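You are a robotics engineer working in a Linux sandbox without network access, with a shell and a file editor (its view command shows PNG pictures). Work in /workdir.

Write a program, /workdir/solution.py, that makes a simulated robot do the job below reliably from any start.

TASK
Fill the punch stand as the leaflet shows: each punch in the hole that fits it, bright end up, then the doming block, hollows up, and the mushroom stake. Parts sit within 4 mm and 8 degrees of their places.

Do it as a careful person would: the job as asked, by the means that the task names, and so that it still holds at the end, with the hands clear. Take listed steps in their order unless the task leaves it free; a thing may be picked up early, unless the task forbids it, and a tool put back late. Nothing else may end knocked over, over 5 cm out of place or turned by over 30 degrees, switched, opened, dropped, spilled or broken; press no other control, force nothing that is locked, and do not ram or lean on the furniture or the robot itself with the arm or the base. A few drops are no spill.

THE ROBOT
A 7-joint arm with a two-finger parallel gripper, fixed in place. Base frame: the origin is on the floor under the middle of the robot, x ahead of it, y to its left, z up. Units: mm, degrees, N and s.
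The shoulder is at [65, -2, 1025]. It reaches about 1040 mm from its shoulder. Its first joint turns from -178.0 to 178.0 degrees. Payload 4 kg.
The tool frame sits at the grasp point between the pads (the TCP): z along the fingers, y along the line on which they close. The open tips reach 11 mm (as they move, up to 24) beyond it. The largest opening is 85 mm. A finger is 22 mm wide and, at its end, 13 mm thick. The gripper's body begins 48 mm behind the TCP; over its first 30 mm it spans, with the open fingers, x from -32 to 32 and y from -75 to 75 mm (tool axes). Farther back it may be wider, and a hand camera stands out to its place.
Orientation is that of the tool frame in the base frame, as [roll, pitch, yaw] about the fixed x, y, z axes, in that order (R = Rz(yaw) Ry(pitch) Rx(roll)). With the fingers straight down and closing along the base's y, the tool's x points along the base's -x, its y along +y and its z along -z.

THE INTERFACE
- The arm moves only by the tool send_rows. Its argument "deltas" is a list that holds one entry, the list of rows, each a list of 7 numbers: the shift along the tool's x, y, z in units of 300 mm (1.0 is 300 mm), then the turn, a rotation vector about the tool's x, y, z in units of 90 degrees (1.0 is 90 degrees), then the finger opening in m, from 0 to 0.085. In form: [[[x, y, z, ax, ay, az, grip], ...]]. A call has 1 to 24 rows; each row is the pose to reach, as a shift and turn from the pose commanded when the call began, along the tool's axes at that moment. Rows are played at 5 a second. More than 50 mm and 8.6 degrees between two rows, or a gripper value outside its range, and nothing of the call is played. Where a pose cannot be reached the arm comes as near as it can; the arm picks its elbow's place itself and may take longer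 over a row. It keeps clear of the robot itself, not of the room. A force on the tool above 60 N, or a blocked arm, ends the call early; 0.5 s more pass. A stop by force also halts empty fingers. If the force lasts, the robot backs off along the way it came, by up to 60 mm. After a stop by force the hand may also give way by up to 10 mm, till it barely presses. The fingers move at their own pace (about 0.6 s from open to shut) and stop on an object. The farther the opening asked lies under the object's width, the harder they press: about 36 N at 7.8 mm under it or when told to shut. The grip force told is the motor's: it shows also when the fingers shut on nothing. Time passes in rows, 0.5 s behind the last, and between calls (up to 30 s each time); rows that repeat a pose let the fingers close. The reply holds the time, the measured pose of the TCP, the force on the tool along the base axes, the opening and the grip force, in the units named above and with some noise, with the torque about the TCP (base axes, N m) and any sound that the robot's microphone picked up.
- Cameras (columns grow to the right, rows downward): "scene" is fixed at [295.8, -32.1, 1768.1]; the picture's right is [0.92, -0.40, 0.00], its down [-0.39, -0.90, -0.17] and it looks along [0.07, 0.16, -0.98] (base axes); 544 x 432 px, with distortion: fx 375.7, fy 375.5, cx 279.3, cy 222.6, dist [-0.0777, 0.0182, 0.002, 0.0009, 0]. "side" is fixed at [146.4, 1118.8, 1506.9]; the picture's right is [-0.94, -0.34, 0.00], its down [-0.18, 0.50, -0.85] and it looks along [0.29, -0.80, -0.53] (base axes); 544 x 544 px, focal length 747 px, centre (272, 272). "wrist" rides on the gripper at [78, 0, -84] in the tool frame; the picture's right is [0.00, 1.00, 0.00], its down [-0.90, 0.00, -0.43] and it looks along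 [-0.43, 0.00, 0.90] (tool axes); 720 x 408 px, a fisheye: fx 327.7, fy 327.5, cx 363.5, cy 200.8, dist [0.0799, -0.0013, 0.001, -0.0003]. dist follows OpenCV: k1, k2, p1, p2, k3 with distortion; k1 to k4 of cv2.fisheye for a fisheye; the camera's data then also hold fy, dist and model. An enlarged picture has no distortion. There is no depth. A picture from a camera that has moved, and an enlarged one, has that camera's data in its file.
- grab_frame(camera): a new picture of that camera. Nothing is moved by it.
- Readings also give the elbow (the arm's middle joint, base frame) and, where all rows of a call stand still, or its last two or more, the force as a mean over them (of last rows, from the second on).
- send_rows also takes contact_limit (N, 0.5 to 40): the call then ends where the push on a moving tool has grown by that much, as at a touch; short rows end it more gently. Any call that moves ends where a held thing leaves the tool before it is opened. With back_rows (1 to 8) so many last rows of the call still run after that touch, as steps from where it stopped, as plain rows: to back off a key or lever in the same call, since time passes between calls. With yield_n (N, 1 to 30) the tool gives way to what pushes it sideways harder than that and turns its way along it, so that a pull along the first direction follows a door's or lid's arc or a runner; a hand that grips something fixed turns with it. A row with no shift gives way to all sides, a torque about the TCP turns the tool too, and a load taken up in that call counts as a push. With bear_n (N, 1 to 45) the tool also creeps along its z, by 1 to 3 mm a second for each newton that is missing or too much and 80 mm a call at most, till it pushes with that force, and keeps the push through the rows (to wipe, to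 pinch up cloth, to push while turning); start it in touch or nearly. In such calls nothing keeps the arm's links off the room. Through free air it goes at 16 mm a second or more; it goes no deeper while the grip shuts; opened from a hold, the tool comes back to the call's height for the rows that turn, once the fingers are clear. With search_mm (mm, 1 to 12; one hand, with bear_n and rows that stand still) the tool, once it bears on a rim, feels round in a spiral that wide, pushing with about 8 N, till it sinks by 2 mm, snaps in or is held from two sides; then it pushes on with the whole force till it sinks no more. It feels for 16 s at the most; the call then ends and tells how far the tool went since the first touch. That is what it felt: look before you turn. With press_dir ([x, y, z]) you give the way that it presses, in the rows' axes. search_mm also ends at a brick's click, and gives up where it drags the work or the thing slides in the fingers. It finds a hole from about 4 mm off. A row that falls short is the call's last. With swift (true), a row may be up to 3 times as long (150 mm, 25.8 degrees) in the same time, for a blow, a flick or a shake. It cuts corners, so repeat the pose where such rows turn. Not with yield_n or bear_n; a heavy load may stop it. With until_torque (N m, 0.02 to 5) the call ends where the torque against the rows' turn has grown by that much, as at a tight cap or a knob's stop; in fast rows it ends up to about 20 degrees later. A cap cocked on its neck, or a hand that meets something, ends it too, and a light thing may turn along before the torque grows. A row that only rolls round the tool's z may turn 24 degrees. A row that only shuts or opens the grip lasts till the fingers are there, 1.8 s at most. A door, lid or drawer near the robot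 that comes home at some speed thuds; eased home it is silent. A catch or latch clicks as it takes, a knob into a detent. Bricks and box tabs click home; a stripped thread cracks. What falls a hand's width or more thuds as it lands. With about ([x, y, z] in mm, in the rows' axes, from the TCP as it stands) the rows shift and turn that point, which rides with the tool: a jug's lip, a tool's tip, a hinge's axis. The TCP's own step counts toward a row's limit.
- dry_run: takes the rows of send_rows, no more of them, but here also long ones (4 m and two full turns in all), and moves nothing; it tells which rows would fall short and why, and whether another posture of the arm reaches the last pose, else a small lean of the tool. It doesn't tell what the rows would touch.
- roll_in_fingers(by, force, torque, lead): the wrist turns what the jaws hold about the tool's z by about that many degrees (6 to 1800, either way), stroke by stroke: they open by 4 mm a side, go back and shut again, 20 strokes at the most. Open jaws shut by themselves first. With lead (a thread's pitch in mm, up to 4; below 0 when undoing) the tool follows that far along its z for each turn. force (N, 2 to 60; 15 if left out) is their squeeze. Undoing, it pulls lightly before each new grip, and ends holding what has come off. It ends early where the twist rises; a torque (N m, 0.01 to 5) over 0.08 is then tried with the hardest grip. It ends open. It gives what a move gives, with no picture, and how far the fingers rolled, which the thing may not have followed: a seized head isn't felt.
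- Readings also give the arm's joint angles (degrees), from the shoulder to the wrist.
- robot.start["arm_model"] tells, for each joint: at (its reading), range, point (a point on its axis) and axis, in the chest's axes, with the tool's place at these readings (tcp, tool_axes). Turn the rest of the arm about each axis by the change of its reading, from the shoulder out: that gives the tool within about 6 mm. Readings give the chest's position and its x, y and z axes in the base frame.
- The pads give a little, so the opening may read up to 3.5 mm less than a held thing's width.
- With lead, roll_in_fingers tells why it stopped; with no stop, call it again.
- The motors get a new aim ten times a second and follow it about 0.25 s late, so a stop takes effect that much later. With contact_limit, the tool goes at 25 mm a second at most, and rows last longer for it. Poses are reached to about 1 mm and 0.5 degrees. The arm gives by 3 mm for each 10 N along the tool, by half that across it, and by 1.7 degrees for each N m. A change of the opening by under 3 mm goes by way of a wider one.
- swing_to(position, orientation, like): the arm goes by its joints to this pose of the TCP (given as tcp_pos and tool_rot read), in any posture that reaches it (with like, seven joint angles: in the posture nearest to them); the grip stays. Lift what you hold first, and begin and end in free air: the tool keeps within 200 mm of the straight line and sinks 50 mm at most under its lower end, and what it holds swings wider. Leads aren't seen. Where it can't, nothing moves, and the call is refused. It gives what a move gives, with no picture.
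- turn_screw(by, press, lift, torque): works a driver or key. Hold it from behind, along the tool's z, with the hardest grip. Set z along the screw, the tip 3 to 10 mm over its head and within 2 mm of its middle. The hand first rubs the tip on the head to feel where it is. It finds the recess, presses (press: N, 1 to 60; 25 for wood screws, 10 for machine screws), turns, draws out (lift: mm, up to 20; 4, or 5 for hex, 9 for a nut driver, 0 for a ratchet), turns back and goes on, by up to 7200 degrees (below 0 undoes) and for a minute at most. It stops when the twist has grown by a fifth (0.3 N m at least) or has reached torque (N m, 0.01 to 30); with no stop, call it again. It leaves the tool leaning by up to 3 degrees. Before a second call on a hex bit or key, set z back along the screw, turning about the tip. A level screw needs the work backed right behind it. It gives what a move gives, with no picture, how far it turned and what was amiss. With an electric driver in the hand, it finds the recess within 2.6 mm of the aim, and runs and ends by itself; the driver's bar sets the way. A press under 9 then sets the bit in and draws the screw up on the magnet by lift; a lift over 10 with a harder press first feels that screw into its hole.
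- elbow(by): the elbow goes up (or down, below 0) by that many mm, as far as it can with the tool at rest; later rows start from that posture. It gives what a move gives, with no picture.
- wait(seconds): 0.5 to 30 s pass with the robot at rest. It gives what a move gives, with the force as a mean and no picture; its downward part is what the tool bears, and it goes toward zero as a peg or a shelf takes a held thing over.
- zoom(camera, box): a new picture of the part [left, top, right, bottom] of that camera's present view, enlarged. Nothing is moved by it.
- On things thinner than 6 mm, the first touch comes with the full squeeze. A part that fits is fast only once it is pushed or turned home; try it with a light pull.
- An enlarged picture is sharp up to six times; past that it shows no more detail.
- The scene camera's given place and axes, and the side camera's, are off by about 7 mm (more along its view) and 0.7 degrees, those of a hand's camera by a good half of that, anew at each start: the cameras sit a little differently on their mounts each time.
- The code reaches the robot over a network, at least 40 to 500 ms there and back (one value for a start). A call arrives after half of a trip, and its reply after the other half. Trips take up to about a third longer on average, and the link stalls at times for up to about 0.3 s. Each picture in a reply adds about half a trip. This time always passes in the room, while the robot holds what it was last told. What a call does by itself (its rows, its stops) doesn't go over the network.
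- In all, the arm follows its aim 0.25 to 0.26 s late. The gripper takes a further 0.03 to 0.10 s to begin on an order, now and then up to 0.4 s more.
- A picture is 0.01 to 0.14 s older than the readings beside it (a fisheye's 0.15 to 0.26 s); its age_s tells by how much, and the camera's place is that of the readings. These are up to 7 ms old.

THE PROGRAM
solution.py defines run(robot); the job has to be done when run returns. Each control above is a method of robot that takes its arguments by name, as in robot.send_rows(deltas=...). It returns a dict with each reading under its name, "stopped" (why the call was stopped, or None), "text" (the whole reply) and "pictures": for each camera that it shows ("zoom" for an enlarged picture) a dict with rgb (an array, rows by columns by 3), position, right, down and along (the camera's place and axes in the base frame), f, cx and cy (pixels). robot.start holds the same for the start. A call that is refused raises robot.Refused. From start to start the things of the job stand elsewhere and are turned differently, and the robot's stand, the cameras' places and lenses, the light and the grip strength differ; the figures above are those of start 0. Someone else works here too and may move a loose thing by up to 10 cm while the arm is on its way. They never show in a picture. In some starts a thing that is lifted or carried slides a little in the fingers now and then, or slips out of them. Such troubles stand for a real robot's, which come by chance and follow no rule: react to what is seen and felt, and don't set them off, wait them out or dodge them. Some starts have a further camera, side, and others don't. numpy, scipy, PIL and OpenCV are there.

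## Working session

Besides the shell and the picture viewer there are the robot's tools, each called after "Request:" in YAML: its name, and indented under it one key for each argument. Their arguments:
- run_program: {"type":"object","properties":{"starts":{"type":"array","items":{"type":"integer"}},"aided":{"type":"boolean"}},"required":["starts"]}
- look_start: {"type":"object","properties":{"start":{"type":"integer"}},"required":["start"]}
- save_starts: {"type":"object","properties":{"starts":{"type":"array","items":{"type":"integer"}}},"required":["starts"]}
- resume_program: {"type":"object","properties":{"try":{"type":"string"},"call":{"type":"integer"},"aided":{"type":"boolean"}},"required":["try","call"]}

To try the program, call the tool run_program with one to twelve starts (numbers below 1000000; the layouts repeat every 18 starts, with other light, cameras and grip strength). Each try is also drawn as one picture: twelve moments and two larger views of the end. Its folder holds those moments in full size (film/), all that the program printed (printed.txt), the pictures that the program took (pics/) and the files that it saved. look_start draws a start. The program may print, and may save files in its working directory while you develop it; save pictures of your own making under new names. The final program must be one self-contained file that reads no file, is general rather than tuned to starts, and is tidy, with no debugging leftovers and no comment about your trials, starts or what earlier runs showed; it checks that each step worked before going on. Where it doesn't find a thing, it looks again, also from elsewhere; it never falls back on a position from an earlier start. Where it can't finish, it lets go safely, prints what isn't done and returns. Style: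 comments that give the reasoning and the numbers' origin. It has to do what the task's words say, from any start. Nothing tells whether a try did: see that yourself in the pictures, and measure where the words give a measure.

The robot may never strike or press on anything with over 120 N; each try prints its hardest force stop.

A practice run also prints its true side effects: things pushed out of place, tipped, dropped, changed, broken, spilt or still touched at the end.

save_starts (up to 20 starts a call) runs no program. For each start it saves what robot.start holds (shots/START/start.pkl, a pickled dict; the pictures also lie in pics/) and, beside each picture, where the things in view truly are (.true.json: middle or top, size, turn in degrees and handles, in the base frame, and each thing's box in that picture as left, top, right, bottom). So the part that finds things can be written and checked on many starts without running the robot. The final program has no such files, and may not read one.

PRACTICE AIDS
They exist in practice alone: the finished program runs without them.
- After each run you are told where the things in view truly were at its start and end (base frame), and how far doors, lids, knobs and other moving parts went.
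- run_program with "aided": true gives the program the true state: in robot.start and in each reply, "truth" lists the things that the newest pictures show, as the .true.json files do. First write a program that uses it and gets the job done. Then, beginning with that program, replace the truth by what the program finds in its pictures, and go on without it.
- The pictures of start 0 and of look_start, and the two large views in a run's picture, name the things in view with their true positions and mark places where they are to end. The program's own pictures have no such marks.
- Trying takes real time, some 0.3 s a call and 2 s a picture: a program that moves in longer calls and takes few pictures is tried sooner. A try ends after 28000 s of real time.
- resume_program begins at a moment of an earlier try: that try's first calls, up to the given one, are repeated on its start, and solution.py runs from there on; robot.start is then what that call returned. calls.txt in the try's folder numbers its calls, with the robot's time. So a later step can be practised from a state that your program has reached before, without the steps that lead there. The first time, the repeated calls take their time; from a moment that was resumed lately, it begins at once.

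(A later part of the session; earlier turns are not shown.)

```bash
cd /workdir && cat src/a_geometry.py src/b_parts.py src/c_arm.py
```

```text
"""Fill the punch stand as its leaflet shows.

The scene camera gives a first idea of where the work board lies.  All else is
seen with the wrist camera, whose mounting error is first fitted on the stand.
Each part is then found, gripped, measured in the fingers, lowered into its
hole by touch and looked at again.  Punches lie flat but must end upright, so
they are gripped on a slant; where the arm cannot reach both ends of that move,
the part is first put down on a rest (a rack or the mat) for a better grip.

Units are mm, degrees and N.  A pose is a 4 x 4 matrix.  The sizes of the board,
the stand and the parts are measurements of the things themselves; those of the
hand come from the gripper's data and its pictures.
"""
from collections import Counter, namedtuple
from contextlib import suppress
from itertools import product

import cv2
import numpy as np
from numpy.linalg import inv, norm
from scipy.ndimage import gaussian_filter1d
from scipy.spatial.transform import Rotation


class Setback(Exception):
    """A step did not work out; the part in question is taken up afresh."""


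class Refusal(Setback):
    """The robot would not run a control; nothing has moved."""


class Slip(Setback):
    """The part has left the fingers."""


# What can end a step early; numpy and OpenCV raise their errors on pictures with nothing usable in them.
MISHAPS = (Setback, ValueError, cv2.error)


# ---------------------------------------------------------------- geometry

def shift(x=0.0, y=0.0, z=0.0):
    pose = np.eye(4)
    pose[:3, 3] = x, y, z
    return pose


def turn(x=0.0, y=0.0, z=0.0):
    """The turn by this rotation vector."""
    pose = np.eye(4)
    pose[:3, :3] = Rotation.from_rotvec([x, y, z], degrees=True).as_matrix()
    return pose


def carry(pose, points):
    """Points given in the pose's frame, in the frame that the pose is given in."""
    return points @ pose[:3, :3].T + pose[:3, 3]


def difference(start, end):
    """Shift and rotation vector from one pose to another, in the first one's axes."""
    step = inv(start) @ end
    return step[:3, 3], Rotation.from_matrix(step[:3, :3]).as_rotvec(degrees=True)


def heading(vector):
    return np.degrees(np.arctan2(vector[1], vector[0]))


def ring(radius, z, count=32):
    angle = np.arange(count) * 2 * np.pi / count
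    return np.c_[radius * np.cos(angle), radius * np.sin(angle), np.full(count, z)]


def oblong(x0, x1, y0, y1, z):
    return np.array([[x0, y0, z], [x1, y0, z], [x1, y1, z], [x0, y1, z]], float)


def centred(length, width, z):
    return oblong(-length / 2, length / 2, -width / 2, width / 2, z)


def dome(radius, height, z, lowest=0):
    """Rings on an ellipsoid about z, from the latitude `lowest` up to its pole."""
    return np.vstack([ring(radius * np.cos(a), z + height * np.sin(a))
                      for a in np.radians(np.arange(lowest, 90, 10))])


def skin(bottom, top, step):
    """Points about `step` apart on the surface of the solid between two oblongs."""
    sides = (bottom[1] - bottom[0], bottom[3] - bottom[0], top[0] - bottom[0])
    a, b, c = np.meshgrid(*[np.linspace(0, 1, int(np.ceil(norm(s) / step)) + 1) for s in sides])
    outside = (a % 1 == 0) | (b % 1 == 0) | (c % 1 == 0)
    a, b, c = (v[outside][:, None] for v in (a, b, c))
    low, high = (q[0] + a * (q[1] - q[0]) + b * (q[3] - q[0]) for q in (bottom, top))
    return low + c * (high - low)


# ---------------------------------------------------------------- the hand

FULL_OPENING = 85.0
PAD_HALF_WIDTH = 11.0
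WRIST = np.array([0, 0, -309.0])    # the middle of the wrist joint in the tool frame, from the arm model
# The wrist camera in the tool frame; its axes are right, down and along.
CAMERA = shift(77.0, 0.0, -84.2) @ turn(y=-25.45) @ turn(z=90)


def fingertip(opening):
    """How far the tips reach past the TCP: 11 open, 24 shut, on links 57.5 long."""
    return np.sqrt(57.5 ** 2 - (opening / 2 - 5.7) ** 2) - 33


def finger_solids(opening):
    """Pad, knuckle and the two links of both fingers, each as two oblongs."""
    y, z = opening / 2, fingertip(opening)
    one = [(oblong(-11, 11, y, y + 13, z - 38), oblong(-11, 11, y, y + 13, z)),
           (oblong(-14, 14, y + 3, y + 32, z - 46), oblong(-14, 14, y + 3, y + 16, z - 31)),
           (oblong(-20, 20, 6, 20, -78), oblong(-20, 20, y, y + 14, z - 40)),
           (oblong(-14, 14, 48, 72, -94), oblong(-14, 14, y + 16, y + 32, z - 46))]
    return [(a * [1, side, 1], b * [1, side, 1]) for a, b in one for side in (1, -1)]


def hand_points(opening):
    """Surface points of the hand; dense on the pads, which work in narrow places."""
    fingers = [skin(a, b, 3 if i < 2 else 7) for i, (a, b) in enumerate(finger_solids(opening))]
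    palm = skin(centred(64, 76, -95), centred(60, 60, -58), 12)
    socket = skin(oblong(-56, -36, -17, 17, -120), oblong(-56, -36, -17, 17, -77), 9)
    camera = carry(CAMERA, skin(centred(24, 24, -26), centred(24, 24, 0), 8))
    module = skin(oblong(36, 72, -46, 46, -160), oblong(36, 72, -46, 46, -132), 14)
    flange = [ring(42, z, 16) for z in range(-260, -89, 17)]
    wrist = dome(65, 65, 0, -80)[::5] + WRIST
    return np.vstack(fingers + [palm, socket, camera, module, wrist] + flange)


# ---------------------------------------------------------------- the things

# The stand's frame: middle of its top, x toward the row of round holes, z up.
STAND_SIZE = (180.0, 240.0, 45.0)
BOARD_SIZE = (370.0, 740.0, 15.0)
MAT_SIZE = (358.0, 728.0)
BOARD_TOP = 745.0       # first guess of its height; the wrist camera measures it
HOLE_DEPTH, RECESS_DEPTH = 26.0, 10.0
# The board's frame: middle of its top, x away from the robot.  Built onto it are two racks, each of
# two notched rails, and the stake's holder.  These are boxes, given by their low and high corners.
RACKS = np.array([[-54.2, 255.0], [-55.9, -255.0]])
RACK_SIZE = (100.0, 188.0)      # across the punches' length and along the rails
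RAIL_HEIGHT, NOTCH_HEIGHT = 17.6, 14.0
RAILS = [((x + dx - 4, y - 94, 0), (x + dx + 4, y + 94, RAIL_HEIGHT)) for x, y in RACKS for dx in (-19.1, 19.1)]
HOLDER = (72, -253, 0), (118, -207, 24)
OVERHANG = 39.0         # a racked punch's butt is about this far from the rack's middle
# The leaflet's frame: middle of its front edge on the table.  It stands loose behind the board and leans back.
LEAFLET_SIZE, LEAFLET_LEAN = (316.0, 420.0), 33.0

Grasp = namedtuple('Grasp', 'pose width cost family')


class Part:
    """A loose part.  Its frame: middle of the end that goes down, z up once seated.

    solids   convex point sets that make up its shape
    marks    lines on its surface, as (points, outward normal), that tell its ends apart
    hole     place and rim size in the stand's top; depth is how far it goes in
    twins    turns about z that leave it looking the same
    doubles  turns about its middle that leave its outline much the same, though it then lies differently
    lying    turns that set it down in each of the ways it can come to rest; the first
             `steady` of them are fit for putting it down on the mat
    grasps   poses of the tool in its frame; `spare` ones only serve to get it out of a tight spot
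    """
    colour = 'steel'
    is_round = False
    marks = spare = doubles = ()
    steady = 1

    def __init__(self, name, hole, depth):
        self.name, self.hole, self.depth = name, hole, depth
        self.length = max(s[:, 2].max() for s in self.solids)
        self.width = 2 * max(s[:, 1].max() for s in self.solids)
        self.boxes = [(s.min(0), s.max(0)) for s in self.solids]
        self.points = np.vstack([skin(oblong(a[0], b[0], a[1], b[1], a[2]),
                                      oblong(a[0], b[0], a[1], b[1], b[2]), 6) for a, b in self.boxes])
        self.pose = None    # where it was last seen
        self.sure = False   # whether that was a good look, and it has not been touched since
        self.notch = None   # the middle of the notch that it came from, in the board's frame
        self.failures = Counter()   # by family of grasps
        self.misses = 0     # searches of the whole bench that have not found it

    def middle(self, pose):
        return carry(pose, np.array([0, 0, self.length / 2]))

    def departure(self, pose, other):
        """By how many mm and degrees two poses differ, at the part's middle."""
        return norm(difference(*(one @ shift(z=self.length / 2) for one in (pose, other))), axis=1)

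    def is_near(self, pose, other, distance, angle):
        return (self.departure(pose, other) < (distance, angle)).all()

    def look_alikes(self, pose):
        return [pose @ shift(z=self.length / 2) @ double @ shift(z=-self.length / 2) for double in self.doubles]

    def placed_boxes(self):
        return [] if self.pose is None else [(self.pose, low, high) for low, high in self.boxes]

    def upright(self, pose):
        """Of the poses that look like this one, the one that is nearest to the first way of lying."""
        return max((pose @ twin for twin in self.twins), key=lambda p: p[2, 1] / 2 - p[2, 0])

    def seats(self, stand):
        return [stand @ shift(*self.hole[:2], -self.depth) @ twin for twin in self.twins]


def slanted(angle, flipped):
    """The tool closing along y, its fingers `angle` off -z; flipped puts the camera on the far side."""
    return turn(y=180 - angle) @ turn(z=0 if flipped else 180)


class Punch(Part):
    def list_grasps(self, rolls, angles, feet):
        """Grips across the shank; at angles under 90 the hand leans toward the bright end.

        `foot` is how near the fingers come to the butt, `past` how far their tips
        pass the axis.  Both should be large, but the rails and the board limit them.
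        """
        grasps = []
        for roll, angle, flipped in product(rolls, angles, (False, True)):
            sin, cos = np.sin(np.radians(angle)), abs(np.cos(np.radians(angle)))
            thick, width = self.shank if roll % 180 == 0 else self.shank[::-1]
            hand = slanted(angle, flipped) @ shift(z=-fingertip(width))
            for foot, past in product(feet, (16, 13, 10, 8, 6, 4, 2, 0)):
                pose = turn(z=roll) @ shift(past - PAD_HALF_WIDTH * cos, 0, foot + PAD_HALF_WIDTH * sin) @ hand
                # A round shank touches the pads along its middle only, a flat one over its whole side.
                depth = past - PAD_HALF_WIDTH * cos / 2 + (0 if self.is_round else thick / 2)
                # Unflipped, the camera looks down along the punch at its hole.
                cost = abs(30 - foot) / 15 + (max(0, 14 - depth) / 6) ** 2 + 0.8 * flipped
                if depth > 1:
                    grasps.append(Grasp(pose, width, cost, (roll, angle, flipped, angle >= 90 and foot)))
        return grasps


class DomingPunch(Punch):
    is_round = True
    twins = [turn(z=a) for a in range(0, 360, 20)]
    lying = [turn(y=90)]

    def __init__(self, name, length, shank, ball, hole_y):
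        r, neck, centre = shank / 2, 0.31 * shank, length - ball / 2
        self.solids = [np.vstack([ring(r - 1.6, 0), ring(r, 1.6), ring(r, 60.5), ring(neck, 66)]),
                       np.vstack([ring(neck, 66), ring(neck, centre)]),
                       dome(ball / 2, ball / 2, centre, -85)]
        self.shank = (shank, shank)
        # At a flatter angle the ball would be caught between the fingers' links.
        self.grasps = self.list_grasps((0, 180), (55, 60, 64, 68, 72, 90), range(20, 37, 2))
        self.spare = self.list_grasps((0, 20, -20, 40, -40), (60, 90, 120), (-10, -4, 4, 12, 20, 28, 38))
        super().__init__(name, (47.15, hole_y, shank + 4.4), HOLE_DEPTH)

    def upright(self, pose):
        return pose @ turn(z=heading(-pose[2])) if abs(pose[2, 2]) < 0.9 else pose


class FlatPunch(Punch):
    twins = [turn(), turn(z=180)]
    # The last two are canted, with one side in a notch and the other on the rail.
    doubles = [turn(x=180), turn(z=90), turn(x=180) @ turn(z=90), turn(z=18), turn(z=-18)]

    def __init__(self, name, length, shank, edge, hole_y, rim):
        thick, wide = self.shank = shank
        shoulder = length - 22      # the bright, ground end is 22 long
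        self.solids = [np.vstack([centred(thick - 3, wide - 3, 0), centred(thick, wide, 1.5),
                                  centred(thick, wide, shoulder), centred(*edge, length)])]
        corners = centred(thick, wide, shoulder)
        self.marks = [(np.linspace(corners[i], corners[(i + 1) % 4], 10)[1:-1], np.array(normal))
                      for i, normal in enumerate(([0, -1, 0], [1, 0, 0], [0, 1, 0], [-1, 0, 0]))]
        self.lying = [turn(y=90), turn(y=90) @ turn(z=90)]
        rolls = range(0, 360, 90)
        self.grasps = self.list_grasps(rolls, (24, 26, 28, 31, *range(35, 61, 5), 64, 68, 72, 90), range(20, 37, 2))
        self.spare = self.list_grasps(rolls, (40, 60, 90, 120, 140), (-10, -4, 4, 12, 20, 28, 38, 46))
        super().__init__(name, (0.0, hole_y, thick + 2.6, rim), HOLE_DEPTH)

    def upright(self, pose):
        """If it lies all but level, the rest of its slant is the camera's error."""
        pose = super().upright(pose) @ shift(z=self.length / 2)
        for lying in self.lying:
            level = shift(*pose[:3, 3]) @ turn(z=heading(pose[:3, 2])) @ lying
            if norm(difference(pose, level)[1]) < 3:
                pose = level
        return pose @ shift(z=-self.length / 2)


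class Block(Part):
    colour = 'brass'
    twins = [turn()]    # the leaflet has the largest hollow at the front left
    doubles = [turn(z=90), turn(z=180), turn(z=270)]
    lying = [turn()] + [turn(y=90) @ turn(z=a) for a in range(0, 360, 90)] + [turn(y=180)]
    steady = 5

    def __init__(self, name):
        self.solids = [np.vstack([centred(49.5, 49.5, 0), centred(49.5, 49.5, 25.5)])]
        hollows = ((-9, 9, 12.6), (12.3, -12.3, 10), (-14.3, -14.3, 8), (14.2, 14.2, 6.1))
        self.marks = [(ring(r, 26, int(3 * r)) + [x, y, 0], np.array([0, 0, 1])) for x, y, r in hollows]
        self.grasps = [Grasp(shift(z=13) @ turn(z=roll) @ slanted(angle, flipped) @ shift(z=past - fingertip(50)),
                             50, min(angle, 45) / 45 + (6 - past) / 6, (roll, angle, flipped))
                       for roll in range(0, 360, 90) for angle in (0, 15, 30, 45, 90, 135, 180)
                       for flipped in (False, True) for past in (6, 2, -2, -5)]
        super().__init__(name, (-49.8, 52.2, 53.8, 55.2), RECESS_DEPTH)


class Stake(Part):
    twins = [turn(z=a) for a in range(0, 360, 90)]
    # On its side it rests on the rim of its head and the end of its tang.
    lying = [turn(y=79) @ turn(z=a) for a in (0, 30, 60)] + [turn()]

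    def __init__(self, name):
        self.solids = [np.vstack([centred(13, 13, 0), centred(16, 16, 1.5), centred(16, 16, 26)]),
                       np.vstack([ring(13, 26), ring(13, 31), ring(9, 36)]),
                       np.vstack([ring(9, 36), ring(9, 63)]),
                       np.vstack([ring(9, 63), ring(21, 68), dome(21, 7.5, 77)])]
        self.grasps = [Grasp(turn(z=roll) @ shift(z=72) @ slanted(angle, flipped) @ shift(z=10 - fingertip(42)),
                             42, (angle > 0) + abs((roll + 45) % 90 - 45) / 45, (roll, angle, flipped))
                       for roll in range(0, 360, 15) for angle in (0, 30, 45, 80) for flipped in (False, True)]
        # Across the neck, the fingers need less room; they fit between collar and head only if nearly square to it.
        self.spare = [Grasp(turn(z=roll) @ shift(z=50) @ slanted(angle, flipped) @ shift(z=9 - fingertip(18)),
                            18, abs(angle - 90) / 15, (roll, angle, flipped))
                      for roll in range(0, 360, 15) for angle in (75, 90, 105) for flipped in (False, True)]
        super().__init__(name, (-49.8, -55.25, 19.3, 20.5), HOLE_DEPTH)


def parts_in_order():
    """The parts in the leaflet's order."""
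    return [DomingPunch('tiny doming punch', 85, 10, 13, 85.3),
            DomingPunch('small doming punch', 88, 13, 17, 32.0),
            DomingPunch('medium doming punch', 92, 16, 21, -25.1),
            DomingPunch('big doming punch', 98, 20, 26, -85.4),
            FlatPunch('narrow liner', 85, (9, 9), (0.6, 8.1), 90.3, 13.5),
            FlatPunch('wide liner', 90, (13, 13), (0.6, 11.7), 39.75, 16.7),
            FlatPunch('slim planisher', 85, (7, 16), (2.4, 16), -14.6, 19.7),
            FlatPunch('broad planisher', 90, (9, 22), (3.5, 22), -75.3, 26.5),
            Block('doming block'),
            Stake('mushroom stake')]


class Fixture:
    """The stand, the board or the leaflet as the camera sees it: lines that show from above."""
    solids, length = (), 0

    def __init__(self, oblongs, circles=()):
        lines = [np.linspace(a, b, int(np.clip(norm(b - a) / 3, 4, 40)) + 2)[1:-1]
                 for corners in oblongs for a, b in zip(corners, np.roll(corners, 1, 0))]
        self.marks = [(line, np.array([0, 0, 1])) for line in lines + list(circles)]


class Obstacles:
    """Boxes, each given as (pose, low corner, high corner)."""

    def __init__(self, boxes):
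        self.frames = np.array([inv(pose @ shift(*np.add(a, b) / 2)) for pose, a, b in boxes])
        self.halves = np.array([np.subtract(b, a) / 2 for _, a, b in boxes])

    def distance(self, points, far=40.0):
        """The least distance of the points from any box, up to `far`; below 0 inside one."""
        points = np.ascontiguousarray(points.T)
        low, high = points.min(1), points.max(1)
        turns, offsets = self.frames[:, :3, :3], self.frames[:, :3, 3]
        apart = np.abs(turns @ (low + high) / 2 + offsets) - self.halves - np.abs(turns) @ (high - low) / 2
        least = far
        for i in np.flatnonzero(apart.max(1) < far):
            out = np.abs(turns[i] @ points + offsets[i, :, None]) - self.halves[i, :, None]
            worst = out.max(0)
            near = worst < least
            if near.any():
                least = min(least, (norm(np.maximum(out[:, near], 0), axis=0) + np.minimum(worst[near], 0)).min())
        return least

    def hides(self, points, eye):
        """Which of the points lie in or behind a box, seen from `eye`; what rests on a box is not in it."""
        turns, offsets, halves = self.frames[:, :3, :3], self.frames[:, :3, 3:], self.halves[:, :, None] - 1
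        starts = turns @ points.T + offsets
        ways = turns @ eye[:, None] + offsets - starts + 1e-9
        near, far = (-np.copysign(halves, ways) - starts) / ways, (np.copysign(halves, ways) - starts) / ways
        return (np.maximum(near.max(1), 0) < np.minimum(far.min(1), 1)).any(0)


# ---------------------------------------------------------------- the arm

def pose_of(reading):
    pose = shift(*reading['tcp_pos'])
    pose[:3, :3] = Rotation.from_euler('xyz', reading['tool_rot'], degrees=True).as_matrix()
    return pose


class Kinematics:
    """The arm model from robot.start; every method takes many postures at once."""
    LEVER = 300.0   # mm that count like one radian: the length from the wrist to the TCP

    def __init__(self, start):
        model = start['arm_model']
        chest = np.array(start['chest axes'], float)
        self.at = np.array(model['at'], float)
        self.low, self.high = np.array(model['range'], float).T
        self.axes = np.array(model['axis'], float) @ chest
        self.axes /= norm(self.axes, axis=1)[:, None]
        self.points = np.array(model['point'], float) @ chest + start['chest position']
        self.tool = pose_of(start)
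        self.shoulder = self.points[1]
        self.cross = np.array([np.cross(np.eye(3), axis) for axis in self.axes])
        # Starting points for the solver: elbow up, the wrist any way.
        self.seeds = np.random.default_rng(0).uniform([-50, 10, -80, 30, -170, -100, -170],
                                                      [50, 70, 80, 130, 170, 100, 170], (40, 7))

    def forward(self, postures):
        """Tool poses, and each joint's place and axis."""
        angles = np.radians(postures - self.at)[:, :, None, None]
        turns = np.eye(3) + np.sin(angles) * self.cross + (1 - np.cos(angles)) * (self.cross @ self.cross)
        rotation, offset = np.tile(np.eye(3), (len(postures), 1, 1)), np.zeros((len(postures), 3))
        places, axes = [], []
        for i, point in enumerate(self.points):
            places.append(rotation @ point + offset)
            axes.append(rotation @ self.axes[i])
            rotation = rotation @ turns[:, i]
            offset = places[-1] - rotation @ point
        poses = np.tile(np.eye(4), (len(postures), 1, 1))
        poses[:, :3, :3], poses[:, :3, 3] = rotation, offset
        return poses @ self.tool, np.stack(places, 1), np.stack(axes, 1)

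    def pose(self, posture):
        return self.forward(posture[None])[0][0]

    def solve(self, postures, goals, place_only=False, rounds=25):
        """Damped least squares toward the goal poses: the postures, and how far each still is off."""
        postures = np.array(postures, float)
        size = 3 if place_only else 6
        for _ in range(rounds):
            poses, places, axes = self.forward(postures)
            twist = Rotation.from_matrix(goals[..., :3, :3] @ poses[:, :3, :3].transpose(0, 2, 1)).as_rotvec()
            error = np.c_[goals[..., :3, 3] - poses[:, :3, 3], self.LEVER * twist][:, :size]
            if np.abs(error).max() < 0.05:
                break
            jacobian = np.concatenate([np.cross(axes, poses[:, None, :3, 3] - places), self.LEVER * axes], 2)
            jacobian = jacobian[:, :, :size]
            square = jacobian.transpose(0, 2, 1) @ jacobian + 15.0 ** 2 * np.eye(size)
            step = np.degrees(jacobian @ np.linalg.solve(square, error[:, :, None]))[:, :, 0]
            postures += step / np.maximum(1, np.abs(step).max(1, keepdims=True) / 30)
            if place_only:
                postures = np.clip(postures, self.low + 4, self.high - 4)
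        return postures, norm(error, axis=1)

    def strain(self, postures):
        """A cost for being near a joint's limit, a straight elbow or wrist, or an odd posture."""
        margin = np.minimum(postures - self.low, self.high - postures)
        elbow = self.forward(postures)[1][:, 3] - self.shoulder
        cost = (np.maximum(0, 1 - margin / 20) ** 2).sum(1) * 4 + (postures[:, 2] / 90) ** 2
        cost += 3 * np.maximum(0, 1 - np.abs(postures[:, 5]) / 20) ** 2
        cost += 3 * np.maximum(0, 1 - postures[:, 3] / 35) ** 2
        # The elbow stays high, and ahead of the camera mast on the robot's stand.
        allowed = (margin.min(1) > 4) & (postures[:, 3] > 12) & (elbow[:, 2] > 60) & (elbow[:, 0] > -30)
        return np.where(allowed, cost, np.inf)

    def within_reach(self, pose):
        """Quick test on the wrist's distance from the shoulder, which the elbow's range limits."""
        return 240 < norm(carry(pose, WRIST) - self.shoulder) < 740

    def postures(self, poses, near=None):
        """Postures at poses[0] from which straight moves through the others are possible.

        Gives the postures at the first and at the last pose, and their strains.
        """
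        if not all(self.within_reach(pose) for pose in poses):
            return np.empty((0, 7)), np.empty((0, 7)), np.empty(0)
        seeds = self.seeds + [heading(carry(poses[0], WRIST) - self.shoulder), 0, 0, 0, 0, 0, 0]
        first, off = self.solve(seeds if near is None else np.vstack([seeds, near]), poses[0])
        first = (first + 180) % 360 - 180
        strain = np.where(off < 1, self.strain(first), np.inf)
        last = first
        for pose in poses[1:]:
            before = last
            last, off = self.solve(before, pose, rounds=10)
            smooth = (off < 1) & (np.abs(last - before).max(1) < 30)
            strain = np.maximum(strain, np.where(smooth, self.strain(last), np.inf))
        good = np.isfinite(strain)
        return first[good], last[good], strain[good]
```

```bash
cd /workdir && cat src/d_plan.py src/e_motion.py
```

```text
# ---------------------------------------------------------------- planning

GAP = 12.0          # the fingers open this much wider than what they take or leave
STAND_OFF = 60.0    # length of the straight approach and retreat along the fingers
HOVER = 14.0        # a carried part stops this far over the rim or rest it goes to
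LEAST_SLOPE = 0.28  # the fingers point down by at least this sine, which keeps the forearm off the bench

# One carry: the grasp, the pose the part is taken to and whether that is its seat, how far short
# of it the fingers must let go, the postures before the approach and over the goal, and its cost.
Leg = namedtuple('Leg', 'grasp goal seated short before over cost')


def effort(change):
    """A cost for a change of posture; the last joint counts least, as it only rolls the hand."""
    return np.abs(change) @ [1, 1, 1, 1, 1, 1, 0.4] / 300


class Planner:
    """What is known of the bench, and the moves that are free of it."""

    def __init__(self, arm, parts):
        self.arm, self.parts = arm, parts
        self.board = self.stand = self.leaflet = None
        self.hands = {}
        self.dice = np.random.default_rng(0)

    def hand(self, opening):
        opening = round(min(opening, FULL_OPENING))
        if opening not in self.hands:
            self.hands[opening] = hand_points(opening)
        return self.hands[opening]

    # ---- what is in the way

    def bench(self):
        """The table, the board, the leaflet and the wall behind it."""
        length, width, height = np.array(BOARD_SIZE) / [2, 2, 1]
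        if self.leaflet is None:
            # Unless it has been measured, all the room is kept free in which it may stand.
            foot, half = self.board @ shift(length + 8, 0, -height), 340
        else:
            foot, half = self.leaflet @ shift(x=-4), LEAFLET_SIZE[1] / 2 + 4
        return [(self.board, (-length - 120, -900, -200), (500, 900, -height)),
                (self.board, (-length, -width, -height), (length, width, 0)),
                (foot @ turn(y=LEAFLET_LEAN), (0, -half, 0), (200, half, LEAFLET_SIZE[0] + 14)),
                (self.board, (length + 220, -900, 0), (900, 900, 1200))]

    def racks(self):
        return [(self.board, low, high) for low, high in RAILS + [HOLDER]]

    def loose(self, *but):
        """The stand and the parts."""
        length, width, height = np.array(STAND_SIZE) / [2, 2, 1]
        boxes = [] if self.stand is None else [(self.stand, (-length, -width, -height), (length, width, 0))]
        return boxes + [box for part in self.parts if part not in but for box in part.placed_boxes()]

    def screens(self, *but):
        """What may hide something from the camera."""
        return Obstacles(self.bench() + self.racks() + self.loose(*but))

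    def obstacles(self, *but):
        """What the hand must keep off.  Past the board's ends there may be other things, up to 60 over it."""
        free = max([BOARD_SIZE[1] / 2 + 100] + [abs(carry(inv(self.board), part.pose[:3, 3])[1]) + 90
                                                for part in self.parts if part.pose is not None])
        beyond = [(self.board, (-400, y, 0), (500, y + 500, 60)) for y in (free, -free - 500)]
        return Obstacles(self.bench() + self.racks() + self.loose(*but) + beyond)

    def clearance(self, obstacles, opening, poses):
        return min(obstacles.distance(carry(pose, self.hand(opening)), 4) for pose in poses)

    # ---- ways for the arm

    def is_free(self, path, points, obstacles, margin, floor):
        """Whether the hand's points and the arm's links stay clear along straight moves of the joints."""
        steps = [np.linspace(a, b, int(np.abs(b - a).max() / 2.5) + 2)[1:] for a, b in zip(path, path[1:])]
        poses, places, _ = self.arm.forward(np.vstack(steps))
        elbows, wrists = places[:, 3], places[:, 5]
        links = np.vstack([elbows, (elbows + wrists) / 2])
        # The links are 50 in radius; the hand also keeps off the arm's own column.
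        hands = np.vstack([poses[:, :3, 3], places[:, 6]])
        if obstacles.distance(links, 70) < 70 or norm(hands[:, :2] - self.arm.points[0, :2], axis=1).min() < 140:
            return False
        if (poses[:, 2, :3] @ points.T + poses[:, 2, 3:]).min() < floor:
            return False
        return all(obstacles.distance(carry(pose, points), margin) >= margin for pose in poses)

    def route(self, start, end, points, obstacles, loaded, least_rise=0):
        """Postures that lead from one posture to another, or None.

        The joints turn evenly while the TCP is held to a level line, as low as
        is free: that keeps a load over the board and close to it.
        """
        ends = self.arm.forward(np.array([start, end]))[0]
        margin = min(10, min(obstacles.distance(carry(pose, points)) for pose in ends) - 1)
        # Parts may have been moved unseen, so the way does not dip toward the board either.
        floor = min(self.board[2, 3] + 70, min(carry(pose, points)[:, 2].min() for pose in ends) - 3)
        span = np.abs(end - start).max()
        if (not loaded or span < 8) and not least_rise:
            path = np.linspace(start, end, int(span / 60) + 2)
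            if self.is_free(path, points, obstacles, margin + 10 * (span > 30 and margin == 10), floor):
                return list(path[1:])
        count = int(max(span / (30 if loaded else 45), norm(ends[1, :3, 3] - ends[0, :3, 3]) / 150)) + 2
        for rise in least_rise + np.array([0, 30, 60, 100, 150, 220, 300]):
            line = np.linspace(ends[0], ends[1], count)
            line[:, 2, 3] = ends[:, 2, 3].max() + rise
            bends = self.arm.solve(np.linspace(start, end, count), line, place_only=True)[0]
            path = [start]
            for posture in [*bends, end]:
                if np.abs(posture - path[-1]).max() > 1:
                    path.append(posture)
            if len(path) == 1 or self.is_free(path, points, obstacles, margin, floor):
                return path[1:-1] + [end]
        return None

    def vantage(self, target, distance, tilt, yaws, now, earlier=None):
        """A posture in which the camera sees the target about `tilt` from above, heading for one of the `yaws`.

        If an `earlier` place of the camera is given, it is to be well apart from that, so that depth shows.
        """
        wishes = np.array([(t, y) for t in range(-30, 51, 10) for y in range(-180, 180, 30)], float)
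        goals = np.array([shift(*target) @ turn(z=y) @ turn(y=180 - t) @ turn(z=90) @ shift(z=-distance)
                          for t, y in wishes]) @ inv(CAMERA)
        hand, obstacles = self.hand(FULL_OPENING), self.obstacles()
        cost = np.abs(wishes[:, 0] - tilt) / 8
        if yaws is not None:
            cost += np.abs((wishes[:, 1:] - yaws + 180) % 360 - 180).min(1) / 30
        eyes = (goals @ CAMERA)[:, :3, 3]
        if earlier is not None:
            cost += 30 * np.maximum(0, 0.5 - norm(eyes - earlier, axis=1) / distance)
        # The line of sight should be free from 35 before the target on.
        cost += [3 * obstacles.hides((eye * 35 + target * (distance - 35))[None] / distance, eye)[0] for eye in eyes]
        seeds = np.tile([heading(target - self.arm.shoulder), 35, 0, 85, 0, 60, 0], (len(goals), 1))
        seeds[:, 6] = seeds[:, 0] - wishes[:, 1]
        postures, off = self.arm.solve(np.vstack([seeds, np.tile(now, (len(goals), 1))]), np.vstack([goals, goals]))
        postures = (postures + 180) % 360 - 180
        cost = np.tile(cost, 2) + self.arm.strain(postures) + effort(postures - now)
        for i in np.argsort(cost):
            if off[i] < 1 and np.isfinite(cost[i]):
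                if obstacles.distance(carry(self.arm.pose(postures[i]), hand)) > 25:
                    return postures[i]
        raise Setback('there is no place to look from')

    # ---- places for the parts

    def is_seat(self, part, pose):
        """Whether this pose is in the part's hole, within the 4 mm and 8 degrees that are allowed."""
        seat = part.seats(self.stand)[0]
        x, y, z = part.middle(pose) - part.middle(seat)
        # A deep hole holds a punch or the stake upright and aligned, so a lean is the camera's error, as is a
        # reading below the hole's bottom.  The block could stick aslant in its recess, or go in four ways.
        axes, lean = ((0, 2), 5) if isinstance(part, Block) else ((2,), 10)
        return (np.hypot(x, y) < 3.5 and -6 < z < 3
                and all(pose[:3, i] @ seat[:3, i] > np.cos(np.radians(lean)) for i in axes))

    def is_seated(self, part):
        return part.sure and self.is_seat(part, part.pose)

    def likely_poses(self, part):
        """Where a part may well be: in its seat, stuck halfway there, as last seen, or the stake in its holder."""
        poses = [shift(z=part.depth * share) @ part.seats(self.stand)[0] for share in (0, 0.3, 0.6)]
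        poses += [] if part.pose is None else [part.pose]
        return poses + [self.board @ shift(*np.mean(HOLDER, 0)[:2], 4)] if isinstance(part, Stake) else poses

    def lift(self, part, pose):
        """How far straight up frees the part from a hole, holder or notch at this pose."""
        holder = self.board @ shift(*np.mean(HOLDER, 0)[:2], HOLDER[1][2])
        depth = 10
        for top, size in ((self.stand, STAND_SIZE), (holder, np.subtract(*HOLDER[::-1]))):
            points = carry(inv(top) @ pose, part.points)
            depth = -points[(np.abs(points[:, :2]) < np.divide(size[:2], 2)).all(1), 2].min(initial=-depth)
        return HOVER + depth

    def berths(self, part):
        """Places on the racks for a punch, as the pose midway between the rails that it lies on and its overhang."""
        if not isinstance(part, Punch):
            return []
        racked = sorted((other for other in self.parts if other.notch is not None), key=lambda p: p.notch[1, 3])
        if part.is_round:
            # Its own notch, or one that a shank at least as wide has left.
            return [(other.notch, OVERHANG) for other in racked if other.shank[1] >= part.shank[1]]
        # A flat one lies on the rails' tops between two notches.  There, and slid along by 7, the
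        # rails leave more room for a slanted grip.
        tops = [(a.notch + b.notch) / 2 @ shift(0, (a.shank[1] - b.shank[1]) / 4, RAIL_HEIGHT - NOTCH_HEIGHT)
                for a, b in zip(racked, racked[1:]) if b.notch[1, 3] - a.notch[1, 3] < 60]
        return list(product(tops, (OVERHANG + 7, OVERHANG)))

    def rests(self, part):
        """Places to put the part down for a new grip; the nearest on the racks come first."""
        things = Obstacles(self.loose(part))
        berths = [(self.board @ place, overhang) for place, overhang in self.berths(part)]
        for place, overhang in sorted(berths, key=lambda berth: norm(berth[0][:3, 3] - part.pose[:3, 3])):
            for way, (lying, height) in product((0, 180), zip(part.lying, part.shank)):
                rest = place @ shift(z=height / 2) @ turn(z=way) @ lying @ shift(z=-overhang)
                if things.distance(carry(rest, part.points)) > 8:
                    yield rest
        # What does not roll can also go on the mat, at the roomiest spot of either half.
        things = Obstacles(self.racks() + self.loose(part))
        for lying, side in () if part.is_round else product(part.lying[:part.steady], (1, -1)):
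            spots = [self.board @ shift(x, side * y) for x in range(-130, 131, 20) for y in range(0, 321, 20)]
            spot = max(spots, key=lambda s: things.distance(carry(s, ring(1, 15, 3)), 80)
                       - norm(s[:2, 3] - self.arm.shoulder[:2]) / 20)
            for way in range(0, 360, 45):
                rest = spot @ turn(z=way) @ lying @ shift(z=-part.length / 2)
                rest = shift(z=self.board[2, 3] - carry(rest, np.vstack(part.solids))[:, 2].min()) @ rest
                if things.distance(carry(rest, part.points)) > 8:
                    yield rest

    # ---- carries

    def grips(self, part, grasps, source, obstacles):
        """The best free grasp of each family on the part lying at `source`, with its cost."""
        best = {}
        for grasp in sorted(grasps, key=lambda g: g.cost):
            pick = source @ grasp.pose
            cost, known = grasp.cost + 1.5 * part.failures[grasp.family], best.get(grasp.family, (np.inf,))[0]
            if pick[2, 2] > -LEAST_SLOPE or cost >= known or not self.arm.within_reach(pick):
                continue
            # A few of the hand's points rule out most grasps quickly.
            if obstacles.distance(carry(pick, self.hand(grasp.width + GAP)[::11]), 1) < 1:
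                continue
            room = self.clearance(obstacles, grasp.width + GAP, [pick])
            if room >= 1:
                room = min(room, self.clearance(obstacles, grasp.width, [pick]),
                           self.clearance(obstacles, grasp.width + GAP, [pick @ shift(z=-d) for d in (12, 25, 45)]))
            cost += max(0, 2.5 - room) ** 2
            if room >= 1 and cost < known:
                best[grasp.family] = cost, grasp
        return list(best.values())

    def shortfall(self, part, grasp, goal, seated, obstacles, held):
        """How far above `goal` the part must be let go for the hand to stay free, or None.

        With half of its depth in the hole a part is guided, and slides the rest of the way.
        A plan keeps 1.5 to spare, which may be used up once the part is `held` and measured.
        """
        opening = grasp.width + GAP
        for spare in (1.5, 0) if held else (1.5,):
            for short in np.arange(0, (part.depth / 2 + 3 if seated else 8) - 2 * spare, 2.0):
                place = shift(z=short) @ goal @ grasp.pose
                if self.clearance(obstacles, opening, [place]) >= spare + seated:
                    way = [shift(z=20) @ place, shift(z=40) @ place, place @ shift(z=-20), place @ shift(z=-STAND_OFF)]
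                    if self.clearance(obstacles, opening, way) >= spare:
                        return short
                    break
        return None

    def leg(self, part, source, grips, goals, seated, now, held=False):
        """The best carry from `source` to one of the goals, or None; `held` says that the part is in the hand."""
        obstacles = self.obstacles(part)
        options = []
        for (cost, grasp), goal in product(grips, goals):
            place = goal @ grasp.pose
            if place[2, 2] < -LEAST_SLOPE and self.arm.within_reach(place):
                options.append((cost + norm(difference(source, goal)[1]) / 150, grasp, goal))
        least, best, picks = np.inf, None, {}
        for cost, grasp, goal in sorted(options, key=lambda option: option[0]):
            if cost >= least:
                break
            if grasp.family not in picks:
                pick = source @ grasp.pose
                way = [pick @ shift(z=-STAND_OFF), pick, shift(z=self.lift(part, source)) @ pick]
                picks[grasp.family] = (now[None], now[None], np.zeros(1)) if held else self.arm.postures(way, now)
            before, lifted, pick_strain = picks[grasp.family]
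            short = self.shortfall(part, grasp, goal, seated, obstacles, held) if len(before) else None
            if short is None:
                continue
            place = shift(z=short) @ goal @ grasp.pose
            way = [shift(z=self.lift(part, goal)) @ goal @ grasp.pose, place, place @ shift(z=-STAND_OFF)]
            over, _, place_strain = self.arm.postures(way, lifted[np.argsort(pick_strain)[:12]])
            if not len(over):
                continue
            travel = effort(lifted[:, None] - over) + effort(before - now)[:, None] / 4
            total = cost + short / (10 if seated else 2) + pick_strain[:, None] + place_strain + travel
            points = np.vstack([self.hand(grasp.width), carry(inv(grasp.pose), part.points)])
            for i, j in zip(*np.unravel_index(np.argsort(total, None)[:24:4], total.shape)):
                if total[i, j] < least and self.route(lifted[i], over[j], points, obstacles, True) is not None:
                    least, best = total[i, j], Leg(grasp, goal, seated, short, before[i], over[j], total[i, j])
        return best

    def plan(self, part, now, held=None, direct=True):
        """The next carry for this part; `held` is the grasp on it, if it is in the hand already.

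        Best is straight to its seat, then to a rest from which it can be seated, then to any other rest.
        """
        obstacles, seats = self.obstacles(part), part.seats(self.stand)
        grips = [(0, held)] if held else self.grips(part, part.grasps, part.pose, obstacles)
        leg = self.leg(part, part.pose, grips, seats, True, now, bool(held)) if direct else None
        if leg is not None:
            return leg
        if not held:
            grips += [(cost + 1, grasp._replace(family=(*grasp.family, 'spare')))
                      for cost, grasp in self.grips(part, part.spare, part.pose, obstacles)]
        twins = [turn(z=a) for a in range(-40, 41, 20)] if part.is_round else part.twins
        ways, detours = [], []
        for rest in self.rests(part) if grips else ():
            if not held and norm(carry(rest, part.points) - carry(part.pose, part.points), axis=1).max() < 5:
                continue
            leg = self.leg(part, part.pose, grips, [rest @ twin for twin in twins], False, now, bool(held))
            if leg is None:
                continue
            detours.append(leg)
            sequel = self.leg(part, rest, self.grips(part, part.grasps, rest, obstacles), seats, True, leg.over)
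            # The second carry counts double: it must still be possible with the part a little off its rest.
            ways += [(leg.cost + 2 * sequel.cost, leg)] if sequel else []
            # Easy carries cost about 3 each.  The longer the search takes, the more may be paid.
            if any(cost < 9 + len(ways) for cost, _ in ways):
                break
        if ways:
            return min(ways, key=lambda way: way[0])[1]
        if not detours:
            raise Setback('the arm cannot take it anywhere from where it is')
        # A random choice keeps the part from going back and forth between the same two rests.
        return detours[self.dice.integers(len(detours))]

    def blockers(self, part):
        """The neighbours that keep the fingers from a part: first those that alone do so, then the nearest."""
        def is_free_without(*others):
            return bool(self.grips(part, [*part.grasps, *part.spare], part.pose, self.obstacles(part, *others)))

        gaps = {other: Obstacles(other.placed_boxes()).distance(carry(part.pose, part.points), 60)
                for other in self.parts if other is not part and other.sure}
        near = [other for other in gaps if gaps[other] < 60]
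        return sorted(near, key=lambda p: (not is_free_without(p), gaps[p])) if is_free_without(*near) else []


# ---------------------------------------------------------------- moving

TOUCH = 10.0    # N that count as a touch: far over the readings' noise, and less than shifts a part in the fingers


class Arm:
    """The robot's controls in terms of poses.  Moves start from the measured pose, which cancels the arm's sag."""

    def __init__(self, robot, planner):
        self.robot, self.planner, self.reading = robot, planner, robot.start
        self.opening = FULL_OPENING     # as last asked for
        self.part = self.grasp = None   # what is in the fingers, and how

    @property
    def pose(self):
        return pose_of(self.reading)

    @property
    def posture(self):
        return np.array(self.reading['joint angles'], float)

    @property
    def width(self):
        return self.reading['gripper_width']

    def call(self, control, **arguments):
        """Run one control and keep track of the held part; gives why it stopped early, if it did."""
        try:
            self.reading = getattr(self.robot, control)(**arguments)
        except self.robot.Refused as refusal:
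            raise Refusal(f'{control} was refused ({refusal})') from refusal
        if self.part is not None:
            self.part.pose = self.pose @ inv(self.grasp.pose)
            if self.width < self.grasp.width / 3:
                self.part = None
                raise Slip('it slipped out of the fingers')
        return self.reading['stopped']

    def move(self, goal, step=5.0, rest=1, limit=TOUCH, **options):
        """Go straight to the pose, `step` mm a row, unless something is touched; then stay for `rest` rows."""
        offset, swivel = difference(self.pose, goal)
        count = int(np.clip(np.ceil(max(norm(offset) / step, norm(swivel) / 3)), 1, 24 - rest))
        shares = [k / count for k in range(1, count + 1)] + [1] * rest
        rows = [[*map(float, offset * s / 300), *map(float, swivel * s / 90), self.opening / 1000] for s in shares]
        if limit:
            options['contact_limit'] = limit
        return self.call('send_rows', deltas=[rows], **options)

    def is_at(self, goal, distance, angle):
        offset, swivel = difference(self.pose, goal)
        return norm(offset) < distance and norm(swivel) < angle

    def settle(self, goal, tolerance=0.7):
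        """Reach a pose in free air.  The joints stick a little, so one move is only good to about 1 mm."""
        for _ in range(4):
            if self.is_at(goal, tolerance, 0.6):
                return
            if self.move(goal) and not self.is_at(goal, 3, 2):
                break
        if not self.is_at(goal, tolerance + 1.3, 2):
            raise Setback('the hand is kept from where it should go')

    def grip(self, opening):
        """Set the fingers, and give them time to get there."""
        self.opening, self.part = float(min(opening, FULL_OPENING)), None
        self.move(self.pose, rest=2, limit=None)

    def travel(self, end):
        """Swing to a posture by a free route; where the robot refuses a stretch of it, by a higher one."""
        points = self.planner.hand(max(self.opening, self.width))
        if self.part is not None:
            points = np.vstack([points, carry(inv(self.grasp.pose), self.part.points)])
        obstacles = self.planner.obstacles(self.part)
        for rise in (0, 0, 30, 60, 90):
            route = self.planner.route(self.posture, end, points, obstacles, self.part is not None, rise)
            if route is None:
                break
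            try:
                for posture in route:
                    self.swing(posture)
                return
            except Refusal:
                # That happens near the arm's singular postures; a short straight move gets it off the spot.
                self.move(shift(z=30) @ self.pose)
        raise Setback('there is no free way for the arm')

    def swing(self, posture, halvings=3):
        """Go to a posture by the joints.  Where the robot finds no way for the whole stretch, it may for its halves."""
        pose = self.planner.arm.pose(posture)
        angles = Rotation.from_matrix(pose[:3, :3]).as_euler('xyz', degrees=True)
        try:
            if self.call('swing_to', position=pose[:3, 3].tolist(), orientation=angles.tolist(), like=posture.tolist()):
                raise Setback('the arm was stopped on its way')
        except Refusal:
            if not halvings:
                raise
            self.swing((self.posture + posture) / 2, halvings - 1)
            self.swing(posture, halvings - 1)
```

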